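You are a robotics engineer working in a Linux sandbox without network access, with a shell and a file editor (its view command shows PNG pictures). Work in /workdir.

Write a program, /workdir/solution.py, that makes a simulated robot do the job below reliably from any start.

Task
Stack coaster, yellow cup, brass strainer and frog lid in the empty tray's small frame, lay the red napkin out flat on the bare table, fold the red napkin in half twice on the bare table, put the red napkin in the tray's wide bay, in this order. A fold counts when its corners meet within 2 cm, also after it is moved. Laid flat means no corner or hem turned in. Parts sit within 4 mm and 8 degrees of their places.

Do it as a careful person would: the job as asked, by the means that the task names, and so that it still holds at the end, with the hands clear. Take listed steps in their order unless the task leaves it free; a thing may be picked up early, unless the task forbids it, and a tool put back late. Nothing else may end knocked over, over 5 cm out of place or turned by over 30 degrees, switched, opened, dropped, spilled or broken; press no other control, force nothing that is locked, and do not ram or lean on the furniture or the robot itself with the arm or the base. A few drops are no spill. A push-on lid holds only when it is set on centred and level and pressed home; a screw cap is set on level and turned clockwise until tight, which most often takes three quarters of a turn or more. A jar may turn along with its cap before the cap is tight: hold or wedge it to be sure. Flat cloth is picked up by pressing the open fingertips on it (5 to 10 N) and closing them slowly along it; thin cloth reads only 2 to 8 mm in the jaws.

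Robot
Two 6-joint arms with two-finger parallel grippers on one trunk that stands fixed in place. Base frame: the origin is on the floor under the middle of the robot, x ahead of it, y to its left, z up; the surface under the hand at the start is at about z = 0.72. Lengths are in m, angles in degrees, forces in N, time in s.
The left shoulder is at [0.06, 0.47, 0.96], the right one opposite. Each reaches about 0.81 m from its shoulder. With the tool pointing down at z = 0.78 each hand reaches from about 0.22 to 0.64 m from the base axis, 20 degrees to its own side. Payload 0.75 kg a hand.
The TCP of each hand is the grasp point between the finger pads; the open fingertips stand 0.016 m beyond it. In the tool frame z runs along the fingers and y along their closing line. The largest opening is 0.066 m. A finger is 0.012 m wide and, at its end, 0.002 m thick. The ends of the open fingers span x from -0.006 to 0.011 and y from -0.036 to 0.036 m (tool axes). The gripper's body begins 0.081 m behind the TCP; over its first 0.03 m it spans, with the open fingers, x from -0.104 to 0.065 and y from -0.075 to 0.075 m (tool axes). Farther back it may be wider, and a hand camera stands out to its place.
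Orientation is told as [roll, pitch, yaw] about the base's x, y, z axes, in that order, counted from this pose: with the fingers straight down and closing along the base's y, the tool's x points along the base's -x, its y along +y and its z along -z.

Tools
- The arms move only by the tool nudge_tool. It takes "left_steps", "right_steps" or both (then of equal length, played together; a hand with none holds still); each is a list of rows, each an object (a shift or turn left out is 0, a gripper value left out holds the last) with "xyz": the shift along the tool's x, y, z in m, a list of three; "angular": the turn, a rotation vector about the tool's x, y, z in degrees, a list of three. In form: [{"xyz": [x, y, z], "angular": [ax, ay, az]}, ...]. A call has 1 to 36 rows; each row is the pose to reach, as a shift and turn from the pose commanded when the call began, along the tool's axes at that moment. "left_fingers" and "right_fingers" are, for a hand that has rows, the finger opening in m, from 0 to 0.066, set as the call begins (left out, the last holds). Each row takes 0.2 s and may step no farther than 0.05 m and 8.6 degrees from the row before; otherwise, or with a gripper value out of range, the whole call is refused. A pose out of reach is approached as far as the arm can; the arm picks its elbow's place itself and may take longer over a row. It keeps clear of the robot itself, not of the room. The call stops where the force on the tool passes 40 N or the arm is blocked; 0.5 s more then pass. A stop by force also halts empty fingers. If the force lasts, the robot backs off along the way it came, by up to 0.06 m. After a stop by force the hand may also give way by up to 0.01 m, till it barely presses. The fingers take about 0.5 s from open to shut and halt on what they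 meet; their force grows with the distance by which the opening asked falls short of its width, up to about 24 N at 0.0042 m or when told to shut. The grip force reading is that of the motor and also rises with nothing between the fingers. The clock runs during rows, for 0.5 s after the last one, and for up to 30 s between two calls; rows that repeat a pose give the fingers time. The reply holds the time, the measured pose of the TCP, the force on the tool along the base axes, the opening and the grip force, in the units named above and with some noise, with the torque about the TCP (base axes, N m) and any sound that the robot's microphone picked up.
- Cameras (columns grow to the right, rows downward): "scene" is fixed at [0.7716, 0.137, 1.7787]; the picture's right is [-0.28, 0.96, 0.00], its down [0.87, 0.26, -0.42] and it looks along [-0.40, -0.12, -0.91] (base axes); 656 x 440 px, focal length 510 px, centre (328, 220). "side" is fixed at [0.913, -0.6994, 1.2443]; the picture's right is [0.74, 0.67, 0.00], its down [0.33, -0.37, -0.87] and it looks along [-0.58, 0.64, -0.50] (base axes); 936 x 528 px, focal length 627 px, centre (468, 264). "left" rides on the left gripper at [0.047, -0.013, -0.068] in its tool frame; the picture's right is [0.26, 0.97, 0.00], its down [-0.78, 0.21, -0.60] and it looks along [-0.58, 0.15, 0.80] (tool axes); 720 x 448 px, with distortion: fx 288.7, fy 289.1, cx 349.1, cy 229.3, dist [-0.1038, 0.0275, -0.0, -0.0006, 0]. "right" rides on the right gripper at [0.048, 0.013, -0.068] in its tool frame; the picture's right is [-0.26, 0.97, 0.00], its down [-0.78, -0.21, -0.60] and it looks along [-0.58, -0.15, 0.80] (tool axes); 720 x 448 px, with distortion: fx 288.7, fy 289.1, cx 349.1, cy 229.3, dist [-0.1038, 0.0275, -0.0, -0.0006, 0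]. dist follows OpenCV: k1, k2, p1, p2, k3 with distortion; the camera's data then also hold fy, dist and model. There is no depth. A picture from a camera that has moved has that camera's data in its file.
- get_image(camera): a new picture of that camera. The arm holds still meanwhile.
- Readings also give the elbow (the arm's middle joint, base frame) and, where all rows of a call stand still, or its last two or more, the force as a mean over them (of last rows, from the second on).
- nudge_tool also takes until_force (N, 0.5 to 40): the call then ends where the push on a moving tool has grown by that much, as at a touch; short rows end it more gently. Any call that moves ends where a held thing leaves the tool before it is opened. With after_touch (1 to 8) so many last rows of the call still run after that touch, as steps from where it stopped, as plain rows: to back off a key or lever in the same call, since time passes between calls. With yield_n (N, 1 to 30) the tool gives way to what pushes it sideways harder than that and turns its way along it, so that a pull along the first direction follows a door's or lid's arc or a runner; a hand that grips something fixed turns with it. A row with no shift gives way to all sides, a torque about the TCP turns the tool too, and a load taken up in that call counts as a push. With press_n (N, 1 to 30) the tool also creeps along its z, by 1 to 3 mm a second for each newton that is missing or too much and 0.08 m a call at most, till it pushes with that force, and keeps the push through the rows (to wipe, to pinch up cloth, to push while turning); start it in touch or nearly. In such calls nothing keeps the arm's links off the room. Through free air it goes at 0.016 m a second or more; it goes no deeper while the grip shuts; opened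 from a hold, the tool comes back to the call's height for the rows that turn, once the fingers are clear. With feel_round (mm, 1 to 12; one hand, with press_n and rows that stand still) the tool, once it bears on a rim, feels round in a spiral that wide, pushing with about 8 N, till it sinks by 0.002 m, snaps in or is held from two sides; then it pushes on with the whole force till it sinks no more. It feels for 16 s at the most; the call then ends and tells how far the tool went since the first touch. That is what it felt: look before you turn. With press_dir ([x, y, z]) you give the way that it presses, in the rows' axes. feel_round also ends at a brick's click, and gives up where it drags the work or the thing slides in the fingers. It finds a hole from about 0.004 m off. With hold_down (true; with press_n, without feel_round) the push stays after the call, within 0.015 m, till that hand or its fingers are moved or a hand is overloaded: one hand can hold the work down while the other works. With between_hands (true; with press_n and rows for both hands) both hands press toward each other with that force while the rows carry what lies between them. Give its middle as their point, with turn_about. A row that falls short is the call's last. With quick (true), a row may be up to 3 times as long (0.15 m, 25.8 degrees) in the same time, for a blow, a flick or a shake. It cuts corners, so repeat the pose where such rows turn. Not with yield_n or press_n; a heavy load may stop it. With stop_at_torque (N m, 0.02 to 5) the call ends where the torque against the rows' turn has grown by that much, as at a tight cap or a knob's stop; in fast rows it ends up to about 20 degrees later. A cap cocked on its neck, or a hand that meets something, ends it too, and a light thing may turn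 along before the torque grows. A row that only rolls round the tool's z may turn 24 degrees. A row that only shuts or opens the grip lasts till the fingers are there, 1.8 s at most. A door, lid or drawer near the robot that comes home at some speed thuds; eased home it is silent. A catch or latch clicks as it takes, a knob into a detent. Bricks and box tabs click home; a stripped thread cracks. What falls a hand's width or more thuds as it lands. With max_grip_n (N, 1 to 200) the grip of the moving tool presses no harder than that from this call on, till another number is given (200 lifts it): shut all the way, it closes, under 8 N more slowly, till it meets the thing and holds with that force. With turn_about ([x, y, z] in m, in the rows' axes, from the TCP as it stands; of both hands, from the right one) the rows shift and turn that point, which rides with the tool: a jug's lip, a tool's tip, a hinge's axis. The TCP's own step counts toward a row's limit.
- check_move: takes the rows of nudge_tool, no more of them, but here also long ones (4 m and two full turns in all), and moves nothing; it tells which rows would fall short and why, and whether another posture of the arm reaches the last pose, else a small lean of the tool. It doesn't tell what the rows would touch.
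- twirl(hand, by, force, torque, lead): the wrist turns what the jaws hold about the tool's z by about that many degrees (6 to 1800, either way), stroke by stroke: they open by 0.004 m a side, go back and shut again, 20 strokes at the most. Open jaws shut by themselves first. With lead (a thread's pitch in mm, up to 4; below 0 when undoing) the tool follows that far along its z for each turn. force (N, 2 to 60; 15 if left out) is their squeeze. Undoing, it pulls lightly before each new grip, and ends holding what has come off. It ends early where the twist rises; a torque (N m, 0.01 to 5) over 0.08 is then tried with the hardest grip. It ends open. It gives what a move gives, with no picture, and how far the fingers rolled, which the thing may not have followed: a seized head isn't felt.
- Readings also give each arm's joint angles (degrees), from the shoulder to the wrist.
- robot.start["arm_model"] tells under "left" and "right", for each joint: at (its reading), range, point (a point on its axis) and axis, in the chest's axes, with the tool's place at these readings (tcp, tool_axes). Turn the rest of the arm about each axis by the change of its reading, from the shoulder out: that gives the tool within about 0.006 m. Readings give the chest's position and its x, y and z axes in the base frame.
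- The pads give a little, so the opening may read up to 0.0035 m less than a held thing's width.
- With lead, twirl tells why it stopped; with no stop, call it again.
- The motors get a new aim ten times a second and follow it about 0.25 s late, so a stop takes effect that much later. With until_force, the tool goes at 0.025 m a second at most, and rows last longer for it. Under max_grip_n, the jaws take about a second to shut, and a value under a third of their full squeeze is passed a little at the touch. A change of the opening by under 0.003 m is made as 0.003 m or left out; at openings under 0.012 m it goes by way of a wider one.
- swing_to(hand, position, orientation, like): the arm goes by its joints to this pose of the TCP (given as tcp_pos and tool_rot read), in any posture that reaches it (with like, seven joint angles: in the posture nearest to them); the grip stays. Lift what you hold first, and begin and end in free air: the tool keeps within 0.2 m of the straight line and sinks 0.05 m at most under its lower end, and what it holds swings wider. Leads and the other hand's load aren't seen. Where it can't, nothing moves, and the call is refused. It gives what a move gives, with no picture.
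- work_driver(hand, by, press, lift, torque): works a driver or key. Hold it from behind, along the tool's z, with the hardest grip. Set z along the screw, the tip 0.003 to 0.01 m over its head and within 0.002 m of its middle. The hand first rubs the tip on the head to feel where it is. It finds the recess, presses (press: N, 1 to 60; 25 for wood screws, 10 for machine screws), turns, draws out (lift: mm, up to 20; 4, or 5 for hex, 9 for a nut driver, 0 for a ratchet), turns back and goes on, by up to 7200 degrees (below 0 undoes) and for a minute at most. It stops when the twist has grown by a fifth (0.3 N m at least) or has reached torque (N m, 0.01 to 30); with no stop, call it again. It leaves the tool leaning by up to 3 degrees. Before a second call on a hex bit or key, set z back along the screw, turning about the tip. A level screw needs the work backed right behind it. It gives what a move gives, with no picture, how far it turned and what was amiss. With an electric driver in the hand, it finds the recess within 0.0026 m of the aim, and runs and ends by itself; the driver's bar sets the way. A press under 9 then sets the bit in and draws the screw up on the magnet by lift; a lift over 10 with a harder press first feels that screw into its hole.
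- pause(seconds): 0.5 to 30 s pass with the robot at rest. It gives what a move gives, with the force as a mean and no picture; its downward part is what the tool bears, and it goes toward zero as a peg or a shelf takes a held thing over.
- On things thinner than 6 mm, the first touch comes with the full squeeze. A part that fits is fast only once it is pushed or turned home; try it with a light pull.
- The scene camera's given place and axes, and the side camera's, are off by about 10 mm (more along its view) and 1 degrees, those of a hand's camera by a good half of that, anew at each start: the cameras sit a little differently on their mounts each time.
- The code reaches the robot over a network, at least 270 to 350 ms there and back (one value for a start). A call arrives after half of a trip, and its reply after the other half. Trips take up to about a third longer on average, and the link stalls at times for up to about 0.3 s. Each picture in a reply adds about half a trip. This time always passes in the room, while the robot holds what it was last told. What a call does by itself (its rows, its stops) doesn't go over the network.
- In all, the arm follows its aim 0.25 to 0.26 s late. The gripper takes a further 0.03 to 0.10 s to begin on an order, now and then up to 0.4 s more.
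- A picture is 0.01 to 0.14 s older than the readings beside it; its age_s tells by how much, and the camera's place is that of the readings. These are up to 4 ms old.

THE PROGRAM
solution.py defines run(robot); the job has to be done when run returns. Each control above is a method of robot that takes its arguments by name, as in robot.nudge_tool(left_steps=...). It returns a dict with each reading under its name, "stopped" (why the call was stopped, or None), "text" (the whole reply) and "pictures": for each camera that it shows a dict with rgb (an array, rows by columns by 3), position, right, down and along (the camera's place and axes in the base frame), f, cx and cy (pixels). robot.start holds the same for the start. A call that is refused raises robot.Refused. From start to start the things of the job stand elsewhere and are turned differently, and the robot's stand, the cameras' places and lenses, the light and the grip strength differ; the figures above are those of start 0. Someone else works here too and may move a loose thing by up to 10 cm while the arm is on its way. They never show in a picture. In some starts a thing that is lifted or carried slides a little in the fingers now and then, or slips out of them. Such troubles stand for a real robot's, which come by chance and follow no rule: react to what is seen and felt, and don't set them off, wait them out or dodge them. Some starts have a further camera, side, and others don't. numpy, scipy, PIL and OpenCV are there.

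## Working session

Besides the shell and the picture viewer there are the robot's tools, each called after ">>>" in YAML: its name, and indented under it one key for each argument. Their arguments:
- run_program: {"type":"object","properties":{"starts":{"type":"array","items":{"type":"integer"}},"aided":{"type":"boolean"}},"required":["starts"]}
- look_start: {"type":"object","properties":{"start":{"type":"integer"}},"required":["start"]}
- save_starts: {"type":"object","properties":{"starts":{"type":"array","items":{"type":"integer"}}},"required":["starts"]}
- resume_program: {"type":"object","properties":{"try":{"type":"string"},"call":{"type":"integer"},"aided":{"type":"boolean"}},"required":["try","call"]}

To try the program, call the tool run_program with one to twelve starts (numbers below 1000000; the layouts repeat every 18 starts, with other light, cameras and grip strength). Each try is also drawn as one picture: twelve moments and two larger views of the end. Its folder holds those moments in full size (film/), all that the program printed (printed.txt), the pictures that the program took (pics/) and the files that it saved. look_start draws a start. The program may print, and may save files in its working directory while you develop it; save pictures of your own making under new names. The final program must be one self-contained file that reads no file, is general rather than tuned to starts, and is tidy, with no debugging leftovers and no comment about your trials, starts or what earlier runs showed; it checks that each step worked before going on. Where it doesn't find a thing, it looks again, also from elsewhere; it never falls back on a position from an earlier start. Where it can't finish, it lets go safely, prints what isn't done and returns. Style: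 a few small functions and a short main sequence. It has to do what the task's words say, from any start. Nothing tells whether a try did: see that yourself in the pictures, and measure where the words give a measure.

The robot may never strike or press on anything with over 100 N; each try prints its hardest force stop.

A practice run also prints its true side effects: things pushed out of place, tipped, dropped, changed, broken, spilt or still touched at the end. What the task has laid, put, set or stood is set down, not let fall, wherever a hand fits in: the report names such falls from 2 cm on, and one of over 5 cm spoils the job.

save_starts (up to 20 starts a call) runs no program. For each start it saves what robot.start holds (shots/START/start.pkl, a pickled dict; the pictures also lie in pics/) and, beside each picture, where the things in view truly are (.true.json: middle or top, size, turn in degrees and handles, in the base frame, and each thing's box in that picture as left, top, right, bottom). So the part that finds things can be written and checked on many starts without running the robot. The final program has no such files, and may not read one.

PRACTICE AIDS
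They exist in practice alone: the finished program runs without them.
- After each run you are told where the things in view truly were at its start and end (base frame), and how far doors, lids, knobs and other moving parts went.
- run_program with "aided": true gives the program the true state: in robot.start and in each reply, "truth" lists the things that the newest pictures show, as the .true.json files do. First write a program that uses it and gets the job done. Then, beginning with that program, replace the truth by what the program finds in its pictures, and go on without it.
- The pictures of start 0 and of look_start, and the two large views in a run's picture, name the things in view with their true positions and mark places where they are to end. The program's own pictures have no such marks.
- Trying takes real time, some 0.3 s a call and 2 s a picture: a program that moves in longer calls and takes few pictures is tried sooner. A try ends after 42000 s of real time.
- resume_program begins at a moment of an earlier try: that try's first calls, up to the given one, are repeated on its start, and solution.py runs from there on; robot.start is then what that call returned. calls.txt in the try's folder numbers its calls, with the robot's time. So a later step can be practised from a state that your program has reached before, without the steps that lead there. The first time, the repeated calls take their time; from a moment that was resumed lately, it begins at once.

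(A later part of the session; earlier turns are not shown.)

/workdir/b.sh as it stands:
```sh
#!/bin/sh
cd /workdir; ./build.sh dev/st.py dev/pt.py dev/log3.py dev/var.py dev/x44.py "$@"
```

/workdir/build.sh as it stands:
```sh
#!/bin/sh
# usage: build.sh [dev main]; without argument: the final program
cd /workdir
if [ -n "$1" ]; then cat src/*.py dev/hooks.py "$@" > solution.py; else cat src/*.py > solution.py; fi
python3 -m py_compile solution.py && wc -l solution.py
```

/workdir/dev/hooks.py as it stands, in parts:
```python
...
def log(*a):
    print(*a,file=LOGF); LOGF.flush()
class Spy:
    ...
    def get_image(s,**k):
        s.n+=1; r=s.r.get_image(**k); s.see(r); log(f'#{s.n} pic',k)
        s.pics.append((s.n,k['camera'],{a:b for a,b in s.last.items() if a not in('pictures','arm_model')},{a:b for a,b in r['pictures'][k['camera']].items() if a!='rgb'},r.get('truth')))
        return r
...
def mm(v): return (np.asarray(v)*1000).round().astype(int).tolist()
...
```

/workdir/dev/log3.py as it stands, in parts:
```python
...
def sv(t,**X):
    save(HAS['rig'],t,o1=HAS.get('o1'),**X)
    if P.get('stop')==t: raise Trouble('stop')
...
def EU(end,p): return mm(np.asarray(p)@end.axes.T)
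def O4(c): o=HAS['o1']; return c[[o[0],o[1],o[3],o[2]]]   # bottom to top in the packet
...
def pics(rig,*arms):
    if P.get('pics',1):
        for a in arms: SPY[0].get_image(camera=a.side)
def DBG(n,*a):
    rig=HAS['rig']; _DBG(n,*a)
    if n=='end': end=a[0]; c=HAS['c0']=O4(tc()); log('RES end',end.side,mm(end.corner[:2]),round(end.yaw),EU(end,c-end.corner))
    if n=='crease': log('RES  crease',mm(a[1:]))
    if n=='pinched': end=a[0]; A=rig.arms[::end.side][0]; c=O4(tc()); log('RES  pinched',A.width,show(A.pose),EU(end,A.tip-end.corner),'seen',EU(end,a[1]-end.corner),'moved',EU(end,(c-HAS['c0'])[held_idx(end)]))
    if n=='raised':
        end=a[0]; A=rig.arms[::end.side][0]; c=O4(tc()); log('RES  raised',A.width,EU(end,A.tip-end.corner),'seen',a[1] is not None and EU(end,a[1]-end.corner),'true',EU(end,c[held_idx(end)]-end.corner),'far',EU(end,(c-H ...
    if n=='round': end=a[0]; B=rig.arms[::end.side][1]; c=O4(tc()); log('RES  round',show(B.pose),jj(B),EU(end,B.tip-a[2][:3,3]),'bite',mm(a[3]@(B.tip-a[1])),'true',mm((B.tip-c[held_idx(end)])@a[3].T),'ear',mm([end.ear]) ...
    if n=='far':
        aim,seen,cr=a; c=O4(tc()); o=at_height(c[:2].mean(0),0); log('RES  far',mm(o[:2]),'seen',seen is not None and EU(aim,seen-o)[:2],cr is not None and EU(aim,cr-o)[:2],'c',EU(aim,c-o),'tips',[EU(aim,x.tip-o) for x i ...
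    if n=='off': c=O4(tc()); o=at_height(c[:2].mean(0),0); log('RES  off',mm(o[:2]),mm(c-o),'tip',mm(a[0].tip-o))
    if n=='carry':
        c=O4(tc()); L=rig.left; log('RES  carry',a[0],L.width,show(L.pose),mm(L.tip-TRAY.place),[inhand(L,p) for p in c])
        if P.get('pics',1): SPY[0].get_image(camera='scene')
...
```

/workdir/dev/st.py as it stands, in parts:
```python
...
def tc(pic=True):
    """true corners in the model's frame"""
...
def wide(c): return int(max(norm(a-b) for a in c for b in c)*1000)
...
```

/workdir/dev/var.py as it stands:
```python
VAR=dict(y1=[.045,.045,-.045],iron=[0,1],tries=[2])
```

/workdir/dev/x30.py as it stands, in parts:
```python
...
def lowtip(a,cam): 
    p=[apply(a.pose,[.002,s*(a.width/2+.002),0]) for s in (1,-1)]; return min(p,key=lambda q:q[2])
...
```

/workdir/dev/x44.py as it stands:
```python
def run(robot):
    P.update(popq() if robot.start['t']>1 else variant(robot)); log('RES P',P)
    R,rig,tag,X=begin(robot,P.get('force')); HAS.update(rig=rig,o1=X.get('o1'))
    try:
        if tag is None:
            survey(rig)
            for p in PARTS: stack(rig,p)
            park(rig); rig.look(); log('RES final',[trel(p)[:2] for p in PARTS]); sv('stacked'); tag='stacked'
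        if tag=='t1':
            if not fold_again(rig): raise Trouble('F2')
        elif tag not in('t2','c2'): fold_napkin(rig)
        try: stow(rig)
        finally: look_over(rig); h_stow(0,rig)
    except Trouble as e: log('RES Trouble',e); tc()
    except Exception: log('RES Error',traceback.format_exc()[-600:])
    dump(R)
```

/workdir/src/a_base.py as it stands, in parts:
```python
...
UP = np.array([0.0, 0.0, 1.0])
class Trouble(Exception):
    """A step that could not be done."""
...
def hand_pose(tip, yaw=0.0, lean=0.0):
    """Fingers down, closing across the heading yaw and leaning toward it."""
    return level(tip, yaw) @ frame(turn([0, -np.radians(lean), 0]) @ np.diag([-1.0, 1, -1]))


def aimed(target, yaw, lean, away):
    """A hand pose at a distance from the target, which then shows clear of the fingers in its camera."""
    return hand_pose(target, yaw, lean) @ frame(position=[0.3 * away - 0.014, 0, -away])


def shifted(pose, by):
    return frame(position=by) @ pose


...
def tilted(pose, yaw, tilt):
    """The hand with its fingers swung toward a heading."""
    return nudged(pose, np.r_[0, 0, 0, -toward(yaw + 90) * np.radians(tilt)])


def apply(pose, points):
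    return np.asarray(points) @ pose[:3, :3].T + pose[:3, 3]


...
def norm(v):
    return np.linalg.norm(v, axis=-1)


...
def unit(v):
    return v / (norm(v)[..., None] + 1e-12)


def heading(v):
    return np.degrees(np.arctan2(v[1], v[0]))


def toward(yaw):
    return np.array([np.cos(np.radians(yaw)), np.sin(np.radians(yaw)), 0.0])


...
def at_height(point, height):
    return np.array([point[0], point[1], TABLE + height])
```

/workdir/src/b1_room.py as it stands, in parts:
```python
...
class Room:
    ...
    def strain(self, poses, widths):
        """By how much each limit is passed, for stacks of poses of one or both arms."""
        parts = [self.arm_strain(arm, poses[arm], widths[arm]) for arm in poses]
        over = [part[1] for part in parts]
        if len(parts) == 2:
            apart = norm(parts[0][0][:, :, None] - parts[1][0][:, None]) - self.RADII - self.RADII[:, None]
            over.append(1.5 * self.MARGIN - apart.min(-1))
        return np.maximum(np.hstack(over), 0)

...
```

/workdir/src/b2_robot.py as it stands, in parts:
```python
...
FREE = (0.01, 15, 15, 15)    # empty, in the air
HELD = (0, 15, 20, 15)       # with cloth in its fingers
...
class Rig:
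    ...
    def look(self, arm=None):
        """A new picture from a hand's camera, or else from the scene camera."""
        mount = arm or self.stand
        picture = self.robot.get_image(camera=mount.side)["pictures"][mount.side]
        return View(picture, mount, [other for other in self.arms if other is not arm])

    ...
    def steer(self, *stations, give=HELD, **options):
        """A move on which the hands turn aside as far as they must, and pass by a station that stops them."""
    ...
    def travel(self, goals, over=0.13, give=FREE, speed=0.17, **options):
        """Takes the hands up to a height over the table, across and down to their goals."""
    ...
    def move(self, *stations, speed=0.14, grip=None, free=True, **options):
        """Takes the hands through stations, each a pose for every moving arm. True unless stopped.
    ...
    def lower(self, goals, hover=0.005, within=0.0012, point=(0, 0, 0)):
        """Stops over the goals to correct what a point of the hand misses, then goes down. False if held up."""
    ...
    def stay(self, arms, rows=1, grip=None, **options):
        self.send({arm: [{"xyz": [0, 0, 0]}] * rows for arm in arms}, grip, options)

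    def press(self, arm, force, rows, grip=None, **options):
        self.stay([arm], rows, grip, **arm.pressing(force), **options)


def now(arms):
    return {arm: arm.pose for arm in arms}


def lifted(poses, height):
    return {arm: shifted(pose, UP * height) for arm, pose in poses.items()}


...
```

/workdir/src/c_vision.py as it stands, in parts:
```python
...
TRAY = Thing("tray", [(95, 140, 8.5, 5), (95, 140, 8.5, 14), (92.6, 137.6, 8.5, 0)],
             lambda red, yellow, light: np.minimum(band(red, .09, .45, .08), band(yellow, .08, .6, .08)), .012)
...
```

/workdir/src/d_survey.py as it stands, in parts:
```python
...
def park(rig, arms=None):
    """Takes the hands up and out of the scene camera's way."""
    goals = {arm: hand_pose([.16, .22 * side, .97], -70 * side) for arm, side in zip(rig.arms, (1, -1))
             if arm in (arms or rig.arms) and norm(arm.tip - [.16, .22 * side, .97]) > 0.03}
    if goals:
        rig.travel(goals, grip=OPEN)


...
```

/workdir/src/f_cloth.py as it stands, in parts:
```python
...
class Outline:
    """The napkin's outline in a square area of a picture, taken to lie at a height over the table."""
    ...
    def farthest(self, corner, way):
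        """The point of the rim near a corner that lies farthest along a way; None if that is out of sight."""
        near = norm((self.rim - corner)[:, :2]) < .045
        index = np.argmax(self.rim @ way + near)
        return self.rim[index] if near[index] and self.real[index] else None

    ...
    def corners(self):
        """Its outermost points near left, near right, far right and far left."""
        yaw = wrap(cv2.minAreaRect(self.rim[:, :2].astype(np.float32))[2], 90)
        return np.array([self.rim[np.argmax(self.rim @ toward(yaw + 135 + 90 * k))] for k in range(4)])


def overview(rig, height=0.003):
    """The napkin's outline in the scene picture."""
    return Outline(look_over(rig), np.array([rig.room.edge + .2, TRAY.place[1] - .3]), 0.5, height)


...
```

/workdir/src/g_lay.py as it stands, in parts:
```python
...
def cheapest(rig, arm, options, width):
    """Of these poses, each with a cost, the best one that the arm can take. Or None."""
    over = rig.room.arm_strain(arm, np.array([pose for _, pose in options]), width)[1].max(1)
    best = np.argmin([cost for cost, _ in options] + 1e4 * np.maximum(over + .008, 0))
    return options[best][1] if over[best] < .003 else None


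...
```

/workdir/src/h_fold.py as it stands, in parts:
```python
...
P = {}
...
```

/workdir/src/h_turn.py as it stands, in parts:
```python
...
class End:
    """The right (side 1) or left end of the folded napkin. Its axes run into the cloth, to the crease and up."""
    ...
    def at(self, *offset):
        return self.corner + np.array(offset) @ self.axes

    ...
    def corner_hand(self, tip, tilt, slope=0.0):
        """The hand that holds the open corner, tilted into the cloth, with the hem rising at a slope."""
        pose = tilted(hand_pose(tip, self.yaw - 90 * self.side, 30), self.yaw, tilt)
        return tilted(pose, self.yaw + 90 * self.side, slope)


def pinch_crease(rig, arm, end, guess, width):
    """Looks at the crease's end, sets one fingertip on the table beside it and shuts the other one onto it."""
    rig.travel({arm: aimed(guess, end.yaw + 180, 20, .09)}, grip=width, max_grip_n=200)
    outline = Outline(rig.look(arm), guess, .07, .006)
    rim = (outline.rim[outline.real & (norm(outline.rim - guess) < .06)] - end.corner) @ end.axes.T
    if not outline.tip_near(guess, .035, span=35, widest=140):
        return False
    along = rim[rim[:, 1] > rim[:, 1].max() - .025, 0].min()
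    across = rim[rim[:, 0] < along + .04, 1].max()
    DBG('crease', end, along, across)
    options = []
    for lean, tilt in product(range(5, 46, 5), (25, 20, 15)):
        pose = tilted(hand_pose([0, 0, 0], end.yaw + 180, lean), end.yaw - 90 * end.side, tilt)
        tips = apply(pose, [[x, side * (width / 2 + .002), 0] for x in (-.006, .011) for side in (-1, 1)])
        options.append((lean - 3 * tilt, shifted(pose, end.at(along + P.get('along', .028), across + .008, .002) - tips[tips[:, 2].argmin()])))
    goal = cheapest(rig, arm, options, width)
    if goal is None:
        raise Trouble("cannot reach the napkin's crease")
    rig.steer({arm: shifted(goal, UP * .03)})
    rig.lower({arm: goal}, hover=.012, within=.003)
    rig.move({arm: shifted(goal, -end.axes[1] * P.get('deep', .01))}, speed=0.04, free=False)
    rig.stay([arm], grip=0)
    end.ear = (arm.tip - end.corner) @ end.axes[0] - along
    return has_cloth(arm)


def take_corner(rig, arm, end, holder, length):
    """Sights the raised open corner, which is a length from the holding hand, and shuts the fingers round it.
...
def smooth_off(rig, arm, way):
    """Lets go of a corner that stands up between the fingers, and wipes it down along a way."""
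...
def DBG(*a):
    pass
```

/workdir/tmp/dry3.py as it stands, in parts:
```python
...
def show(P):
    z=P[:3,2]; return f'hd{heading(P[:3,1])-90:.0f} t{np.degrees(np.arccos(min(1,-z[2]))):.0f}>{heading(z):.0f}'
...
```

```bash
cd /workdir && sed -i 's/over.append(1.5 \* self.MARGIN - apart.min(-1))/over.append(3 * self.MARGIN - apart.min(-1))/' src/b1_room.py && cat > dev/x45.py <<'E'
def lay_bay(rig,ways,tip):
    def hand(back, height, yaw, lean): return {rig.left: TRAY.pose @ hand_pose(np.array(tip) + toward(P.get('dir',135)) * back + UP * height, yaw, lean)}
    rig.travel(hand(*ways[0][0]), over=.3, give=HELD, speed=0.12); DBG('carry', 'over')
    for way in ways[1:]:
        rig.steer(*[hand(*s) for s in way], give=(.002, 15, 20, 15), speed=0.07); DBG('carry', 'lay')
def stow_c(rig):
    L=rig.left; cs=overview(rig).corners(); C=cs[1]; end=End(C,heading(cs[3]-C)+90,1); w=P.get('w',.04)
    rig.travel({L: aimed(C, end.yaw + 180, 20, .09)}, grip=w, max_grip_n=200)
    end=End(Outline(rig.look(L),C,.07,.006).farthest(C,end.axes[1]),end.yaw,1); options=[]
    for lean, tilt in product(range(5, 46, 5), (25, 20, 15)):
        pose = tilted(hand_pose([0, 0, 0], end.yaw + 180, lean), end.yaw - 90, tilt)
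        tips = apply(pose, [[x, side * (w / 2 + .002), 0] for x in (-.006, .011) for side in (-1, 1)])
        options.append((lean - 3 * tilt, shifted(pose, end.at(.003, .005, .001) - tips[tips[:, 2].argmin()])))
    goal = cheapest(rig, L, options, w); rig.steer({L: shifted(goal, UP * .03)}); rig.lower({L: goal}, hover=.012, within=.003)
    rig.move({L: shifted(goal, -end.axes[1] * .01)}, speed=0.04, free=False); rig.press(L,4,2); rig.press(L,4,3,grip=0); DBG('carry','pinched'); pics(rig,L)
    p0=L.pose
    for back,h,t in ((.01,.05,0),(.04,.11,5),(.10,.15,15),(.13,.21,25)):
        rig.steer({L:tilted(shifted(p0,-end.axes[1]*back+UP*h),end.yaw+90,t)},speed=.08); DBG('carry','up')
    lay_bay(rig,[[(.2,.3,-135,25)],[(.22,.19,-135,25)],[(.21,.155,-135,25),(.16,.125,-135,25)],[(.11,.10,-130,25)],[(.055,.06,-120,25),(0,.02,-110,25)]],[.06,-.016,0])
    rig.stay([L],grip=.025); rig.steer({L:shifted(L.pose,toward(-45)*.012+UP*.03)},speed=.05); rig.steer(lifted(now([L]),.07),give=FREE)
def stow_h(rig):
    L,R_=rig.arms; M,C,N,D=overview(rig).corners(); end=End(D,heading(M+C-N-D),1); DBG('end',end)
    if not pinch_crease(rig,R_,end,N,P.get('w',.04)): raise Trouble('N')
    def st(n):
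        c=O4(tc()); log('RES  N',n,R_.width,show(R_.pose),mm(R_.tip-at_height(M,0)),mm(c-at_height(M,0))); pics(rig); SPY[0].get_image(camera='scene')
    st('pinched'); length=norm(R_.tip-D)+.004; r0,a0=norm((R_.tip-M)[:2]),heading(R_.tip-M); sw=P.get('sw',40); H=P.get('H',.11)
    def hand(short,h,s,k): return {R_:tilted(hand_pose(at_height(M+toward(a0+sw*s)*(r0-short),h),end.yaw+180+sw*s+45*k,10+25*k),end.yaw-90+sw*s+45*k,25-5*k)}
    rig.steer(hand(.007,.04,0,.2),hand(.022,.075,0,.6),hand(P.get('short',.05),H,0,1),speed=.06); st('up')
    rig.steer(hand(P.get('short',.05),H,.5,1),hand(P.get('short',.05)-.01,H,1,1),speed=.06); st('swung')
    e2=End(R_.tip-toward(a0+sw)*.035+toward(a0+sw+90)*.085,a0+sw-90,1); e2.ear=end.ear; e2.corner[2]+=H-.085; DBG('end',e2)
    rig.travel({L:e2.corner_hand(e2.at(-.05,0,.075),70,55)},grip=.06,max_grip_n=200)
    b=take_corner(rig,L,e2,R_.tip,length); DBG('carry','taken'); pics(rig,L)
    if b is None: raise Trouble('D')
    rig.stay([R_], grip=.03); rig.steer({R_: shifted(R_.pose, [0, -.04, .04])}, give=FREE); park(rig,[R_]); DBG('carry','alone')
    t=at_height(L.tip,0); u=e2.axes[0]
    rig.steer({L:hand_pose(t+u*.04+UP*.15,e2.yaw,20)},{L:hand_pose(t+u*.06+UP*.3,e2.yaw,-10)},speed=.08); DBG('carry','up'); sv('c2')
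    lay_bay(rig,[[(.17,.3,-135,10)],[(.2,.2,-135,10)],[(.195,.16,-135,10),(.15,.13,-135,10)],[(.09,.095,-125,10)],[(.035,.055,-115,15),(0,.03,-110,20)]],[.05,-.01,0])
    smooth_off(rig, rig.left, toward(-30))
def stow(rig): globals()['stow_'+P['how']](rig)
def held_idx(end): return slice(2,4) if abs(end.yaw-90)<30 else slice(0,4)
E
./b.sh dev/x45.py; printf "dict(how='c')\ndict(how='h')\n" > dev/q.txt
```

```text
2139 solution.py
```

>>> resume_program:
  try: "runs/196_start77"
  call: 283
  aided: true

```text
start 77: the program ran to its end; ended at 565 s after 46 calls; force stops 0; side effects: none; picture: runs/197_start77/film.png
truly, at the start (base frame, m): wooden coaster middle [0.535, 0.364, 0.728], turned 6.0 degrees; yellow guest cup middle [0.655, 0.22, 0.745], turned 102.0 degrees; brass strainer middle [0.438, 0.171, 0.736], turned 28.0 degrees; frog lid middle [0.332, 0.219, 0.737], turned -62.0 degrees; red napkin middle [0.416, -0.261, 0.738], its own corners [[0.35, -0.178, 0.749], [0.328, -0.314, 0.748], [0.483, -0.345, 0.725], [0.498, -0.195, 0.73]], 31% lying open; bare table top [0.493, 0.14, 0.72], turned -90.0 degrees; tray's wide bay top [0.385, 0.464, 0.726], turned -90.0 degrees; guest tray middle [0.385, 0.42, 0.728], turned -90.0 degrees; bamboo dish middle [0.419, -0.262, 0.731], turned -97.0 degrees; spare wooden slat middle [0.692, 0.485, 0.886], turned -90.0 degrees; white tea cup middle [0.702, 0.558, 0.872], turned 145.0 degrees; purple-banded tea cup middle [0.665, 0.635, 0.876], turned 171.0 degrees; white-rimmed tasting cup middle [0.795, 0.253, 0.754], turned -160.0 degrees
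truly, at the end (base frame, m): wooden coaster middle [0.385, 0.326, 0.734], turned 90.0 degrees; yellow guest cup middle [0.386, 0.325, 0.765], turned 50.0 degrees; brass strainer middle [0.385, 0.324, 0.784], turned 41.0 degrees; frog lid middle [0.385, 0.323, 0.811], turned -25.0 degrees; red napkin middle [0.403, 0.468, 0.734], its own corners [[0.315, 0.54, 0.727], [0.309, 0.504, 0.727], [0.37, 0.538, 0.727], [0.386, 0.557, 0.738]], 29% lying open; bare table top [0.493, 0.14, 0.72], turned -90.0 degrees; tray's wide bay top [0.385, 0.464, 0.726], turned -90.0 degrees; bamboo dish middle [0.419, -0.262, 0.731], turned -97.0 degrees; guest tray middle [0.385, 0.42, 0.728], turned -90.0 degrees
```

>>> resume_program:
  try: "runs/196_start77"
  call: 283
  aided: true

```text
start 77: the program ran to its end; ended at 557 s after 30 calls; force stops 0; side effects: none; picture: runs/198_start77/film.png
truly, at the start (base frame, m): wooden coaster middle [0.535, 0.364, 0.728], turned 6.0 degrees; yellow guest cup middle [0.655, 0.22, 0.745], turned 102.0 degrees; brass strainer middle [0.438, 0.171, 0.736], turned 28.0 degrees; frog lid middle [0.332, 0.219, 0.737], turned -62.0 degrees; red napkin middle [0.416, -0.261, 0.738], its own corners [[0.35, -0.178, 0.749], [0.328, -0.314, 0.748], [0.483, -0.345, 0.725], [0.498, -0.195, 0.73]], 31% lying open; bare table top [0.493, 0.14, 0.72], turned -90.0 degrees; tray's wide bay top [0.385, 0.464, 0.726], turned -90.0 degrees; guest tray middle [0.385, 0.42, 0.728], turned -90.0 degrees; bamboo dish middle [0.419, -0.262, 0.731], turned -97.0 degrees; spare wooden slat middle [0.692, 0.485, 0.886], turned -90.0 degrees; white tea cup middle [0.702, 0.558, 0.872], turned 145.0 degrees; purple-banded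 tea cup middle [0.665, 0.635, 0.876], turned 171.0 degrees; white-rimmed tasting cup middle [0.795, 0.253, 0.754], turned -160.0 degrees
truly, at the end (base frame, m): wooden coaster middle [0.385, 0.326, 0.734], turned 90.0 degrees; yellow guest cup middle [0.386, 0.325, 0.765], turned 50.0 degrees; brass strainer middle [0.385, 0.324, 0.784], turned 41.0 degrees; frog lid middle [0.385, 0.323, 0.811], turned -25.0 degrees; red napkin middle [0.441, -0.002, 0.725], its own corners [[0.404, 0.095, 0.727], [0.408, 0.087, 0.721], [0.427, 0.082, 0.724], [0.418, 0.083, 0.724]], 27% lying open; bare table top [0.493, 0.14, 0.72], turned -90.0 degrees; tray's wide bay top [0.385, 0.464, 0.726], turned -90.0 degrees; bamboo dish middle [0.419, -0.262, 0.731], turned -97.0 degrees; guest tray middle [0.385, 0.42, 0.728], turned -90.0 degrees
```

```bash
cd /workdir; grep -h ^RES runs/19[78]_*/dev.txt | cut -c1-260; cat tmp/cs.py
```

```text
RES Q dict(how='c')
RES P {'how': 'c'}
RES  overview 0.0182 [140, 143] -2 0.91 [130, 133, 136, 140] (0.26, 0.746)
RES  carry pinched 0.0079 hd-49 t30>-22 [-49, -520, 8] [[45, 152, 30], [41, 162, 34], [38, 151, 31], [30, 145, 31]]
RES  carry up 0.0074 hd-49 t28>-19 [-44, -508, 35] [[47, 137, 57], [43, 148, 61], [41, 136, 58], [32, 132, 58]]
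RES  carry up 0.0076 hd-49 t27>-30 [-18, -492, 118] [[91, 54, 98], [89, 66, 99], [87, 52, 97], [80, 51, 100]]
RES  carry up 0.0076 hd-49 t26>-50 [26, -455, 157] [[101, 12, 125], [101, 26, 122], [98, 14, 123], [96, 8, 123]]
RES  carry up 0.0076 hd-49 t28>-69 [49, -435, 221] [[80, 2, 161], [103, 30, 154], [107, 32, 125], [96, 27, 123]]
RES  carry over 0.0079 hd-135 t27>-132 [-83, 126, 295] [[80, -21, 153], [106, 7, 149], [112, 14, 120], [100, 9, 118]]
RES  carry lay 0.0079 hd-134 t24>-139 [-96, 138, 191] [[79, -18, 156], [103, 13, 152], [108, 22, 122], [96, 15, 120]]
RES  carry lay 0.0079 hd-134 t24>-136 [-51, 98, 127] [[59, -88, 113], [78, -34, 99], [96, -41, 95], [82, -36, 101]]
RES  carry lay 0.0079 hd-130 t25>-130 [-17, 62, 100] [[60, -125, 81], [75, -79, 70], [94, -82, 65], [81, -82, 71]]
RES  carry lay 0.0079 hd-112 t19>-111 [58, -16, 20] [[44, -161, -3], [77, -170, -14], [114, -109, -38], [95, -118, -20]]
RES STOW 3D 94 xy 93 [[-36, -31, 7], [-30, 5, 7], [41, 22, 18], [25, 3, 7]] box [-70, -74] [83, 77] (0.29, 0.759)
RES Q dict(how='h')
RES P {'how': 'h'}
RES  overview 0.0182 [140, 143] -2 0.91 [130, 133, 136, 140] (0.26, 0.746)
RES end 1 [451, 25] 176 [[12, -4, 1], [1, -8, 2], [9, 1, 3], [4, 7, 3]]
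RES  crease [-13, 139]
RES  N pinched 0.0092 hd-3 t25>74 [120, -122, 12] [[117, 2, 1], [128, 5, 2], [120, -3, 3], [128, -15, 2]]
RES  N up 0.0086 hd41 t39>68 [86, -88, 107] [[121, -6, 1], [128, 1, 6], [124, -21, 15], [123, -33, 30]]
RES  N swung 0.002 hd81 t40>107 [129, -13, 112] [[91, 62, 1], [83, 70, 5], [99, 56, 14], [114, 47, 36]]
RES end 1 [423, 105] -96 [[14, -10, -24], [7, -18, -20], [19, -1, -11], [27, 15, 11]]
RES  raised 0.0599 [-44, -3, 75] seen [-25, 2, 36] true [[14, -10, -24], [7, -18, -20], [19, -1, -12], [27, 16, 11]] far [[0, 0, 0], [0, 0, 0]]
RES  STRAIN 13.3 ['hd-248 t49>-92']
RES STOW 3D 26 xy 26 [[-6, 0, 1], [-10, 8, 7], [4, -4, 4], [13, -5, 4]] box [-35, -560] [148, -369] (0.27, 0.741)
RES Trouble no clear way for the arms
import sys,glob
from PIL import Image,ImageDraw
# cs.py RUN N [cols] [box]: the last N side (cropped) and hand pictures
r=sorted(glob.glob(f'runs/{sys.argv[1]}_*'))[0]; n=int(sys.argv[2]); cols=int(sys.argv[3]) if len(sys.argv)>3 else 4
pat=sys.argv[4].split('|') if len(sys.argv)>4 else ['side','left','right']
box=eval(sys.argv[5]) if len(sys.argv)>5 else (370,190,690,410)
fs=[f for f in sorted(glob.glob(r+'/pics/*.png')) if any(p in f.split('/')[-1] for p in pat)][-n:]
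w=1500//cols; h=w*11//16; W=Image.new('RGB',(w*cols,h*((len(fs)+cols-1)//cols)))
for i,f in enumerate(fs):
    m=Image.open(f); m=m.crop(box) if 'side' in f else m.crop((200,60,520,280)) if 'scene' in f else m
    m=m.resize((w,h),Image.LANCZOS); ImageDraw.Draw(m).text((3,3),f.split('/')[-1][:-4],fill=(0,255,0)); W.paste(m,(i%cols*w,i//cols*h))
W.save('tmp/v.png')
```

```bash
cd /workdir && python3 tmp/cs.py 197 12 4 "side|left" "(370,90,760,358)" && cp tmp/v.png tmp/v1.png && python3 tmp/cs.py 198 12 4 "side|left|scene"
```

```text
(no output)
```

View /workdir/tmp/v1.png

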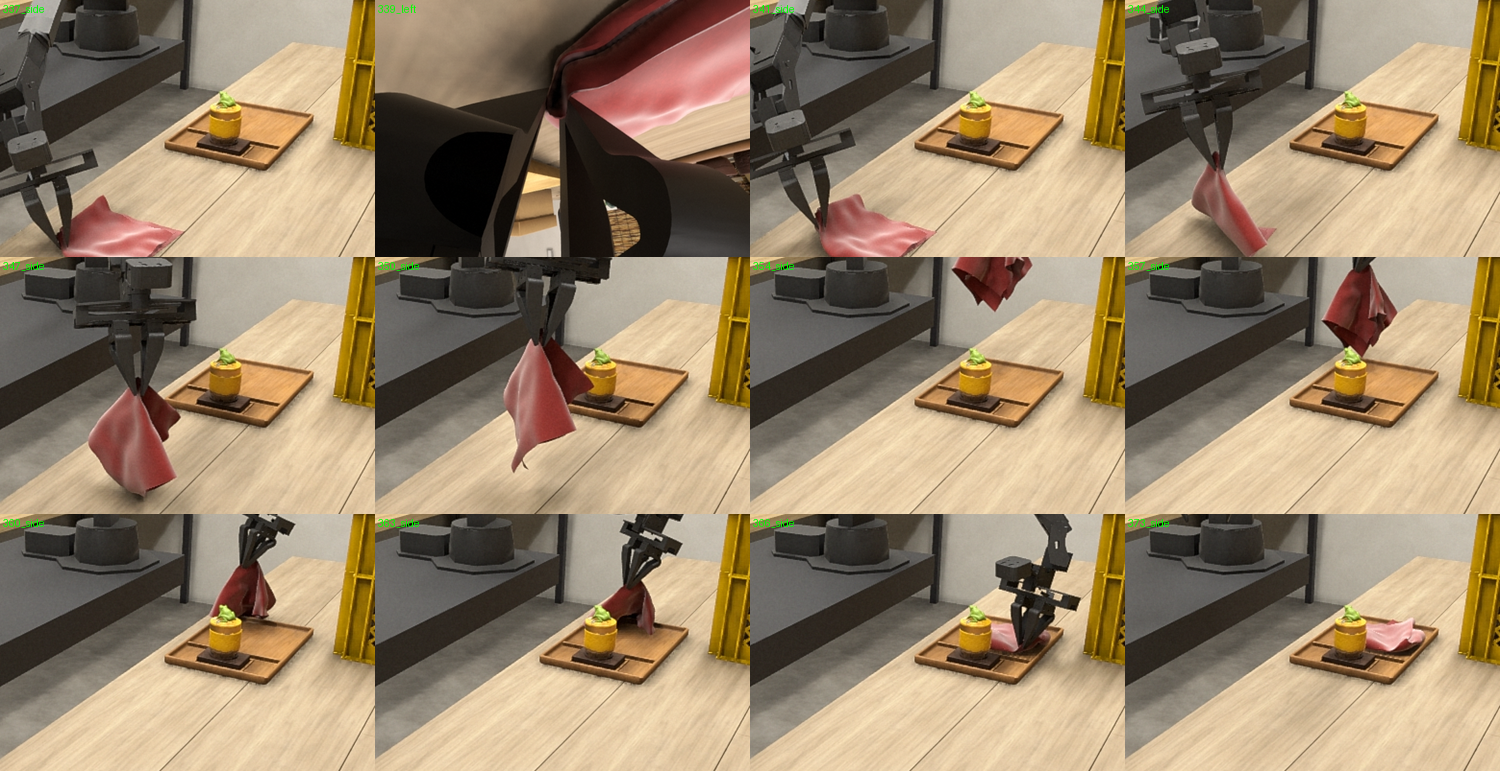

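View /workdir/tmp/v.png

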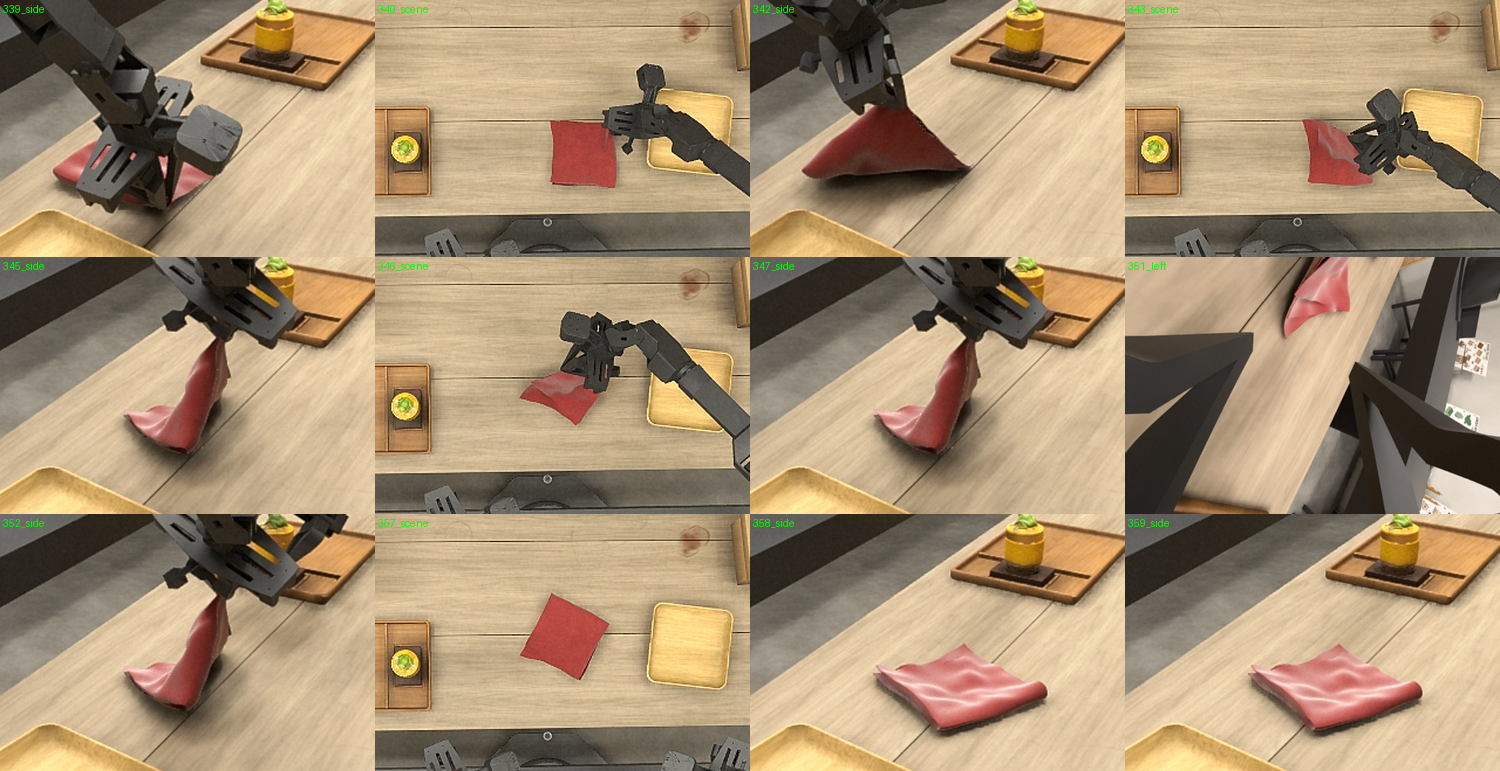

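```bash
cd /workdir
python3 - <<'E'
import re
s=open('src/h_turn.py').read()
s=s.replace("for lean, tilt in product(range(5, 46, 5), (25, 20, 15)):","for lean, tilt in product(range(5, 46, 5), range(15, P.get('tM', 25) + 1, 5)):")
s=s.replace("""    rig.stay([arm], grip=0)
    end.ear""","""    if P.get('pr'):
        rig.press(arm, P['pr'], 2)
        DBG('wedge', end, arm)
        for narrower in (width * .6, .016, 0):
            rig.press(arm, P['pr'], 3, grip=narrower)
            DBG('wedge', end, arm)
    else:
        rig.stay([arm], grip=0)
    end.ear""")
open('src/h_turn.py','w').write(s)
s=open('dev/log3.py').read()
s=s.replace("    if n=='crease':","    if n=='wedge': log('RES  wedge',a[1].width,EU(a[0],lowtip(a[1])-a[0].corner)); pics(rig,a[1])\n    if n=='crease':")
open('dev/log3.py','w').write(s)
E
./b.sh; printf "dict(pr=3,tM=45,wM=.045,along=.024)\n" > dev/q.txt
```

```text
2107 solution.py
```

>>> resume_program:
  try: "runs/196_start77"
  call: 283
  aided: true

```text
start 77: the program ran to its end; ended at 604 s after 68 calls; force stops 0; side effects: none; picture: runs/199_start77/film.png
truly, at the start (base frame, m): wooden coaster middle [0.535, 0.364, 0.728], turned 6.0 degrees; yellow guest cup middle [0.655, 0.22, 0.745], turned 102.0 degrees; brass strainer middle [0.438, 0.171, 0.736], turned 28.0 degrees; frog lid middle [0.332, 0.219, 0.737], turned -62.0 degrees; red napkin middle [0.416, -0.261, 0.738], its own corners [[0.35, -0.178, 0.749], [0.328, -0.314, 0.748], [0.483, -0.345, 0.725], [0.498, -0.195, 0.73]], 31% lying open; bare table top [0.493, 0.14, 0.72], turned -90.0 degrees; tray's wide bay top [0.385, 0.464, 0.726], turned -90.0 degrees; guest tray middle [0.385, 0.42, 0.728], turned -90.0 degrees;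 bamboo dish middle [0.419, -0.262, 0.731], turned -97.0 degrees; spare wooden slat middle [0.692, 0.485, 0.886], turned -90.0 degrees; white tea cup middle [0.702, 0.558, 0.872], turned 145.0 degrees; purple-banded tea cup middle [0.665, 0.635, 0.876], turned 171.0 degrees; white-rimmed tasting cup middle [0.795, 0.253, 0.754], turned -160.0 degrees
truly, at the end (base frame, m): wooden coaster middle [0.385, 0.326, 0.734], turned 90.0 degrees; yellow guest cup middle [0.386, 0.325, 0.765], turned 50.0 degrees; brass strainer middle [0.385, 0.324, 0.784], turned 41.0 degrees; frog lid middle [0.385, 0.323, 0.811], turned -25.0 degrees; red napkin middle [0.388, 0.463, 0.734], its own corners [[0.469, 0.41, 0.731], [0.469, 0.4, 0.731], [0.445, 0.414, 0.733], [0.454, 0.42, 0.729]], 27% lying open; bare table top [0.493, 0.14, 0.72], turned -90.0 degrees; tray's wide bay top [0.385, 0.464, 0.726], turned -90.0 degrees; bamboo dish middle [0.419, -0.262, 0.731], turned -97.0 degrees; guest tray middle [0.385, 0.42, 0.728], turned -90.0 degrees
```

```bash
cd /workdir; grep -h ^RES runs/199_*/dev.txt | cut -c1-260; python3 tmp/cs.py 199 30 5 "side|left|right"
```

```text
RES Q dict(pr=3,tM=45,wM=.045,along=.024)
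RES P {'pr': 3, 'tM': 45, 'wM': 0.045, 'along': 0.024}
RES  overview 0.0182 [140, 143] -2 0.91 [130, 133, 136, 140] (0.26, 0.746)
RES end -1 [451, 25] -95 [[-4, 12, 1], [-8, 2, 2], [1, 9, 3], [7, 4, 3]]
RES  crease [-14, 137]
RES  wedge 0.0443 [-1, 134, 2]
RES  wedge 0.0268 [-1, 127, 2]
RES  wedge 0.0157 [-3, 123, 3]
RES  wedge 0.0023 [-4, 116, 4]
RES  pinched 0.0023 hd85 t30>6 [-4, 113, 6] seen [-12, 0, 6] moved [[3, -7, 0], [4, -7, 0], [4, -6, 0], [4, -6, 0]]
RES  raised 0.0023 [23, 65, 115] seen [-10, 18, 9] true [[-10, 21, 10], [-9, 25, 18], [7, 25, 18], [18, -3, 22]] far [[-6, 9, 9], [-1, 23, 16]]
RES  raised 0.0023 [22, 64, 117] seen [-13, 21, 11] true [[-11, 25, 9], [-9, 27, 18], [8, 27, 19], [15, 9, 19]] far [[-7, 13, 8], [-1, 25, 16]]
RES  round hd63 t54>-100 [80, 49, 32] [-2, 2, -7] bite [25, 14] true [[23, 14], [23, 5], [7, 0], [-1, 5]] ear [9]
RES  taken True [0.0032, 0.0023] [[-20, 2, -16], [-11, 2, -24], [-4, 0, -11], [-7, 0, -1]]
RES  carry both 0.0032 hd-1 t17>-60 [46, -433, 168] [[-4, 0, -23], [2, -1, -24], [3, -2, -10], [-6, -2, 0]]
RES  carry alone 0.0032 hd-0 t17>-57 [54, -428, 173] [[-4, 0, -22], [2, -1, -22], [4, -1, -10], [-5, -2, 1]]
RES  carry up 0.0032 hd-5 t33>-7 [39, -422, 296] [[-5, -1, -23], [3, -2, -23], [3, -2, -11], [-5, -2, 0]]
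RES  carry over 0.0032 hd-134 t42>-132 [-79, 119, 295] [[-7, 4, -25], [0, 3, -26], [5, 2, -15], [-3, 2, -5]]
RES  carry lay 0.0032 hd-133 t40>-137 [-96, 128, 201] [[-7, 4, -25], [0, 3, -26], [4, 2, -15], [-4, 2, -5]]
RES  carry lay 0.0032 hd-129 t35>-131 [-67, 102, 136] [[-7, 4, -24], [0, 4, -26], [4, 2, -15], [-3, 2, -5]]
RES  carry lay 0.0032 hd-120 t30>-120 [-23, 59, 97] [[-7, 3, -24], [0, 3, -25], [4, 1, -14], [-5, 1, -4]]
RES  carry lay 0.0032 hd-90 t20>-90 [38, -3, 28] [[-7, 2, -23], [-1, 2, -23], [1, 1, -12], [-5, 0, -3]]
RES  off [425, 427] [[0, -3, 52], [0, 3, 50], [-1, 1, 39], [-2, -8, 32]] tip [-2, -5, 28]
RES  off [425, 427] [[1, -4, 52], [-1, 4, 52], [2, 4, 40], [-1, -8, 34]] tip [-3, -5, 27]
RES  off [469, 410] [[0, -5, 11], [0, 5, 11], [-15, 15, 9], [-24, 9, 13]] tip [-5, 14, 30]
RES  overview 0.0187 [143, 150] 7 0.87 [107, 132, 137, 146] (0.27, 0.753)
RES STOW 3D 27 xy 27 [[10, -11, 11], [10, -1, 11], [-5, 9, 9], [-14, 3, 13]] box [-58, -77] [84, 83] (0.27, 0.753)
```

View /workdir/tmp/v.png

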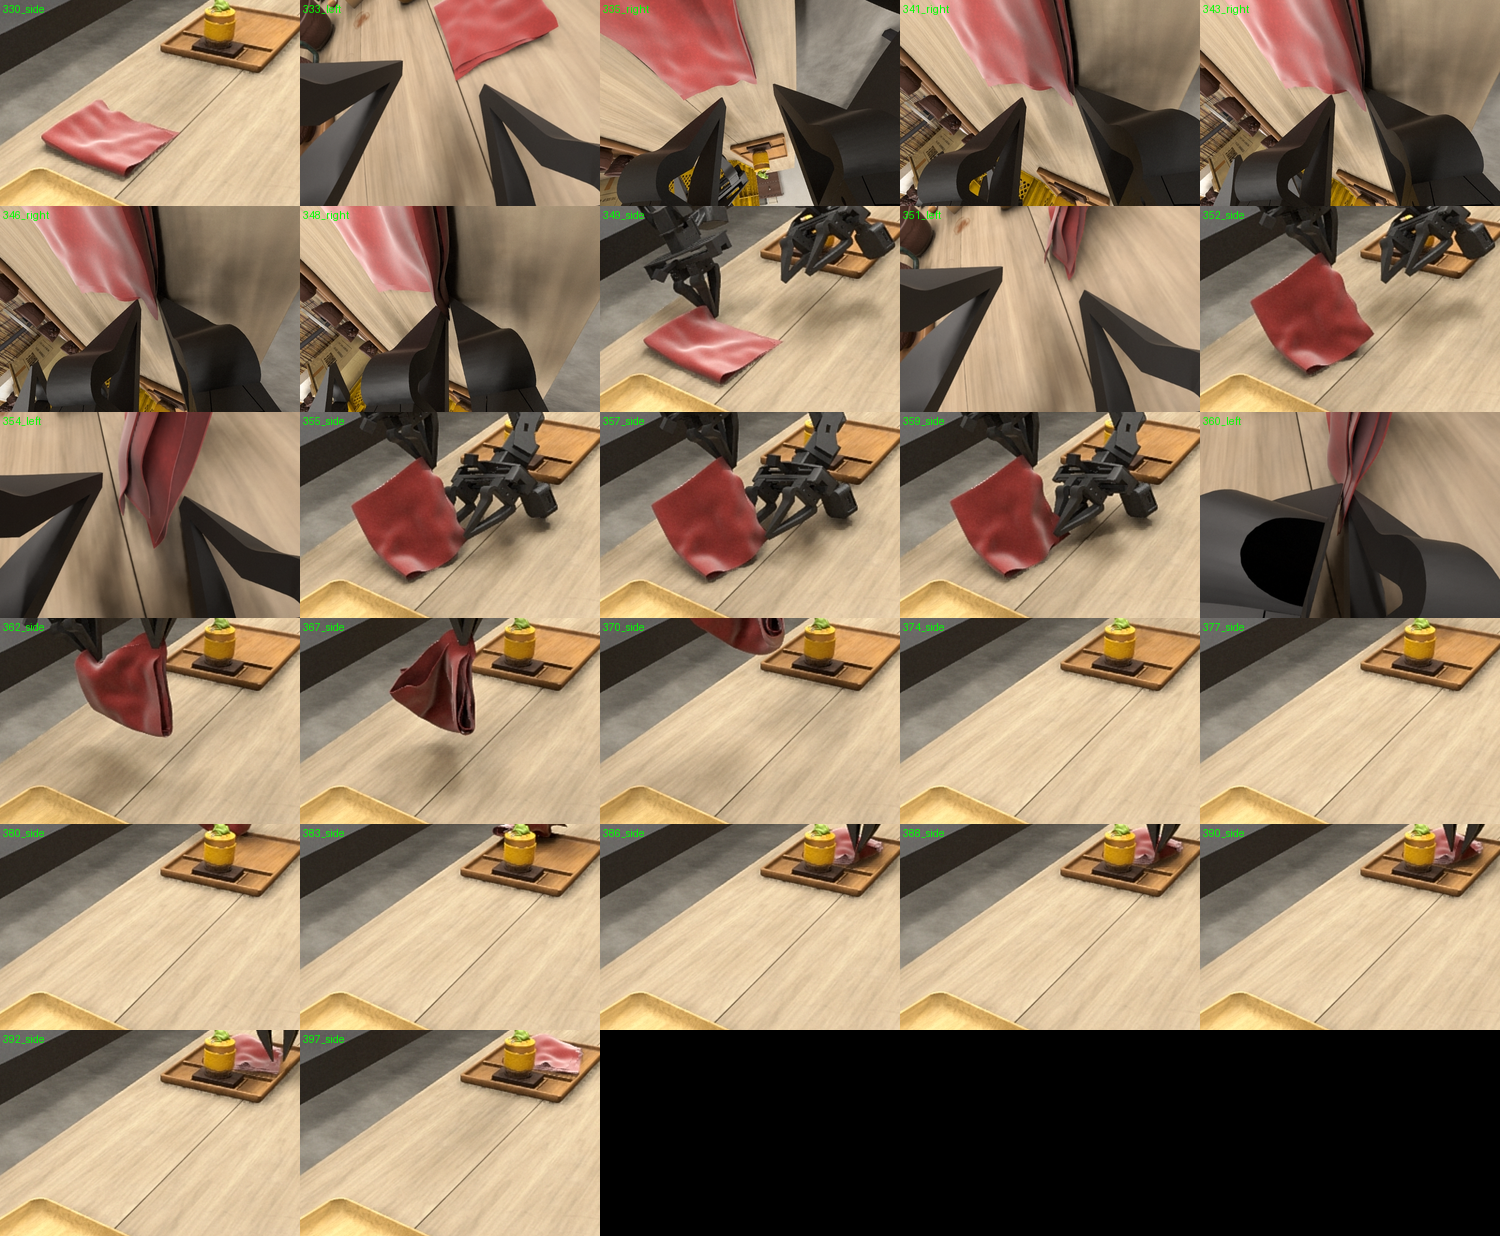

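```bash
cd /workdir
cat > dev/x46.py <<'E'
def lay_bay(rig,ways,tip):
    def hand(back, height, yaw, lean,tilt=0): return {rig.left: TRAY.pose @ tilted(hand_pose(np.array(tip) + toward(P.get('dir',135)) * back + UP * height, yaw, lean),135,tilt)}
    rig.travel(hand(*ways[0][0]), over=.3, give=HELD, speed=0.12); DBG('carry', 'over')
    for way in ways[1:]:
        rig.steer(*[hand(*s) for s in way], give=(.002, 15, 20, 15), speed=0.07); DBG('carry', 'lay')
def stow(rig):
    L,R_=rig.arms; cs=overview(rig).corners(); M,C,N,D=cs; end=End(D,heading(C+N-M-D),-1); DBG('end',end); w=P.get('w',.055)
    def spade(u,v,z,turn_=P.get('turn',15),inc=P.get('inc',33)):
        h=end.yaw-turn_; pose=tilted(hand_pose([0,0,0],h+90,0),h,90-inc); tips=apply(pose,[[.0025,s*(w/2+.002),0] for s in(-1,1)])
        return {L:shifted(pose,end.at(u,v,z)-tips[tips[:,2].argmin()])}
    def st(n):
        c=O4(tc()); log('RES  T',n,[x.width for x in rig.arms],show(L.pose),EU(end,lowtip(L)-end.corner),EU(end,R_.tip-end.corner),EU(end,c-end.corner),wide(c)); pics(rig,L)
    rig.travel(spade(-.05,.03,.06,inc=45),grip=w,max_grip_n=200)
    if not pinch_crease(rig,R_,end,M,P.get('wM',.045)): raise Trouble('M')
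    st('pinched'); p0=R_.pose; H=P.get('H',.05); s0=P.get('s0',.07); s1=P.get('s1',.022); d=P.get('d',.022); z=P.get('z',.003)
    up_=lambda h:{R_:shifted(p0,UP*h-end.axes[1]*h*h/.22)}
    rig.steer(up_(H/2),up_(H),speed=.05); st('up')
    rig.steer(spade(-.025,s0,.02),spade(-.022,s0,z+.002),speed=.06); st('before')
    rig.steer(spade(d,s0,z),speed=.04); st('in')
    rig.steer({**spade(d,(s0+s1)/2,z),**up_(H*.6)},speed=.04); st('half')
    rig.steer({**spade(d,s1,z),**up_(.015)},speed=.04); st('traced')
    rig.stay([R_],grip=.025); rig.steer({R_: shifted(R_.pose, [-.02, -.02, .04])}, give=FREE); st('M off')
    rig.steer({L:shifted(L.pose,(lowtip(L)-L.tip)*.6)},grip=0,speed=.03); st('shut'); DBG('carry','taken')
    if P.get('stop')=='c1': raise Trouble('stop')
    park(rig,[R_]); t=at_height(L.tip,0); u=unit(end.axes[0]+end.axes[1]); y=heading(u)
    rig.steer(*[{L:tilted(hand_pose(t+u*b+UP*h,y+90,0),y,tl)} for b,h,tl in((.01,.06,45),(.04,.12,25),(.10,.17,5),(.11,.25,0))],speed=.08); DBG('carry','up'); sv('c2')
    lay_bay(rig,[[(.17,.3,-135,10)],[(.2,.2,-135,10)],[(.195,.16,-135,10),(.15,.13,-135,10)],[(.09,.095,-130,10)],[(.035,.055,-125,10),(0,.03,-120,10)]],[.032,-.004,0])
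    smooth_off(rig, rig.left, toward(-30))
E
./b.sh dev/x46.py; printf "dict(pr=3,tM=45,along=.026,stop='c1')\n" > dev/q.txt
```

```text
2135 solution.py
```

>>> resume_program:
  try: "runs/196_start77"
  call: 283
  aided: true

```text
start 77: the program ran to its end; ended at 560 s after 47 calls; force stops 0; side effects: none; picture: runs/200_start77/film.png
truly, at the start (base frame, m): wooden coaster middle [0.535, 0.364, 0.728], turned 6.0 degrees; yellow guest cup middle [0.655, 0.22, 0.745], turned 102.0 degrees; brass strainer middle [0.438, 0.171, 0.736], turned 28.0 degrees; frog lid middle [0.332, 0.219, 0.737], turned -62.0 degrees; red napkin middle [0.416, -0.261, 0.738], its own corners [[0.35, -0.178, 0.749], [0.328, -0.314, 0.748], [0.483, -0.345, 0.725], [0.498, -0.195, 0.73]], 31% lying open; bare table top [0.493, 0.14, 0.72], turned -90.0 degrees; tray's wide bay top [0.385, 0.464, 0.726], turned -90.0 degrees; guest tray middle [0.385, 0.42, 0.728], turned -90.0 degrees; bamboo dish middle [0.419, -0.262, 0.731], turned -97.0 degrees; spare wooden slat middle [0.692, 0.485, 0.886], turned -90.0 degrees; white tea cup middle [0.702, 0.558, 0.872], turned 145.0 degrees; purple-banded tea cup middle [0.665, 0.635, 0.876], turned 171.0 degrees; white-rimmed tasting cup middle [0.795, 0.253, 0.754], turned -160.0 degrees
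truly, at the end (base frame, m): wooden coaster middle [0.385, 0.326, 0.734], turned 90.0 degrees; yellow guest cup middle [0.386, 0.325, 0.765], turned 50.0 degrees; brass strainer middle [0.385, 0.324, 0.784], turned 41.0 degrees; frog lid middle [0.385, 0.323, 0.811], turned -25.0 degrees; red napkin middle [0.375, -0.04, 0.725], its own corners [[0.461, 0.017, 0.724], [0.455, 0.011, 0.721], [0.451, 0.004, 0.727], [0.448, 0.013, 0.723]], 27% lying open; bare table top [0.493, 0.14, 0.72], turned -90.0 degrees; tray's wide bay top [0.385, 0.464, 0.726], turned -90.0 degrees; bamboo dish middle [0.419, -0.262, 0.731], turned -97.0 degrees; guest tray middle [0.385, 0.42, 0.728], turned -90.0 degrees
```

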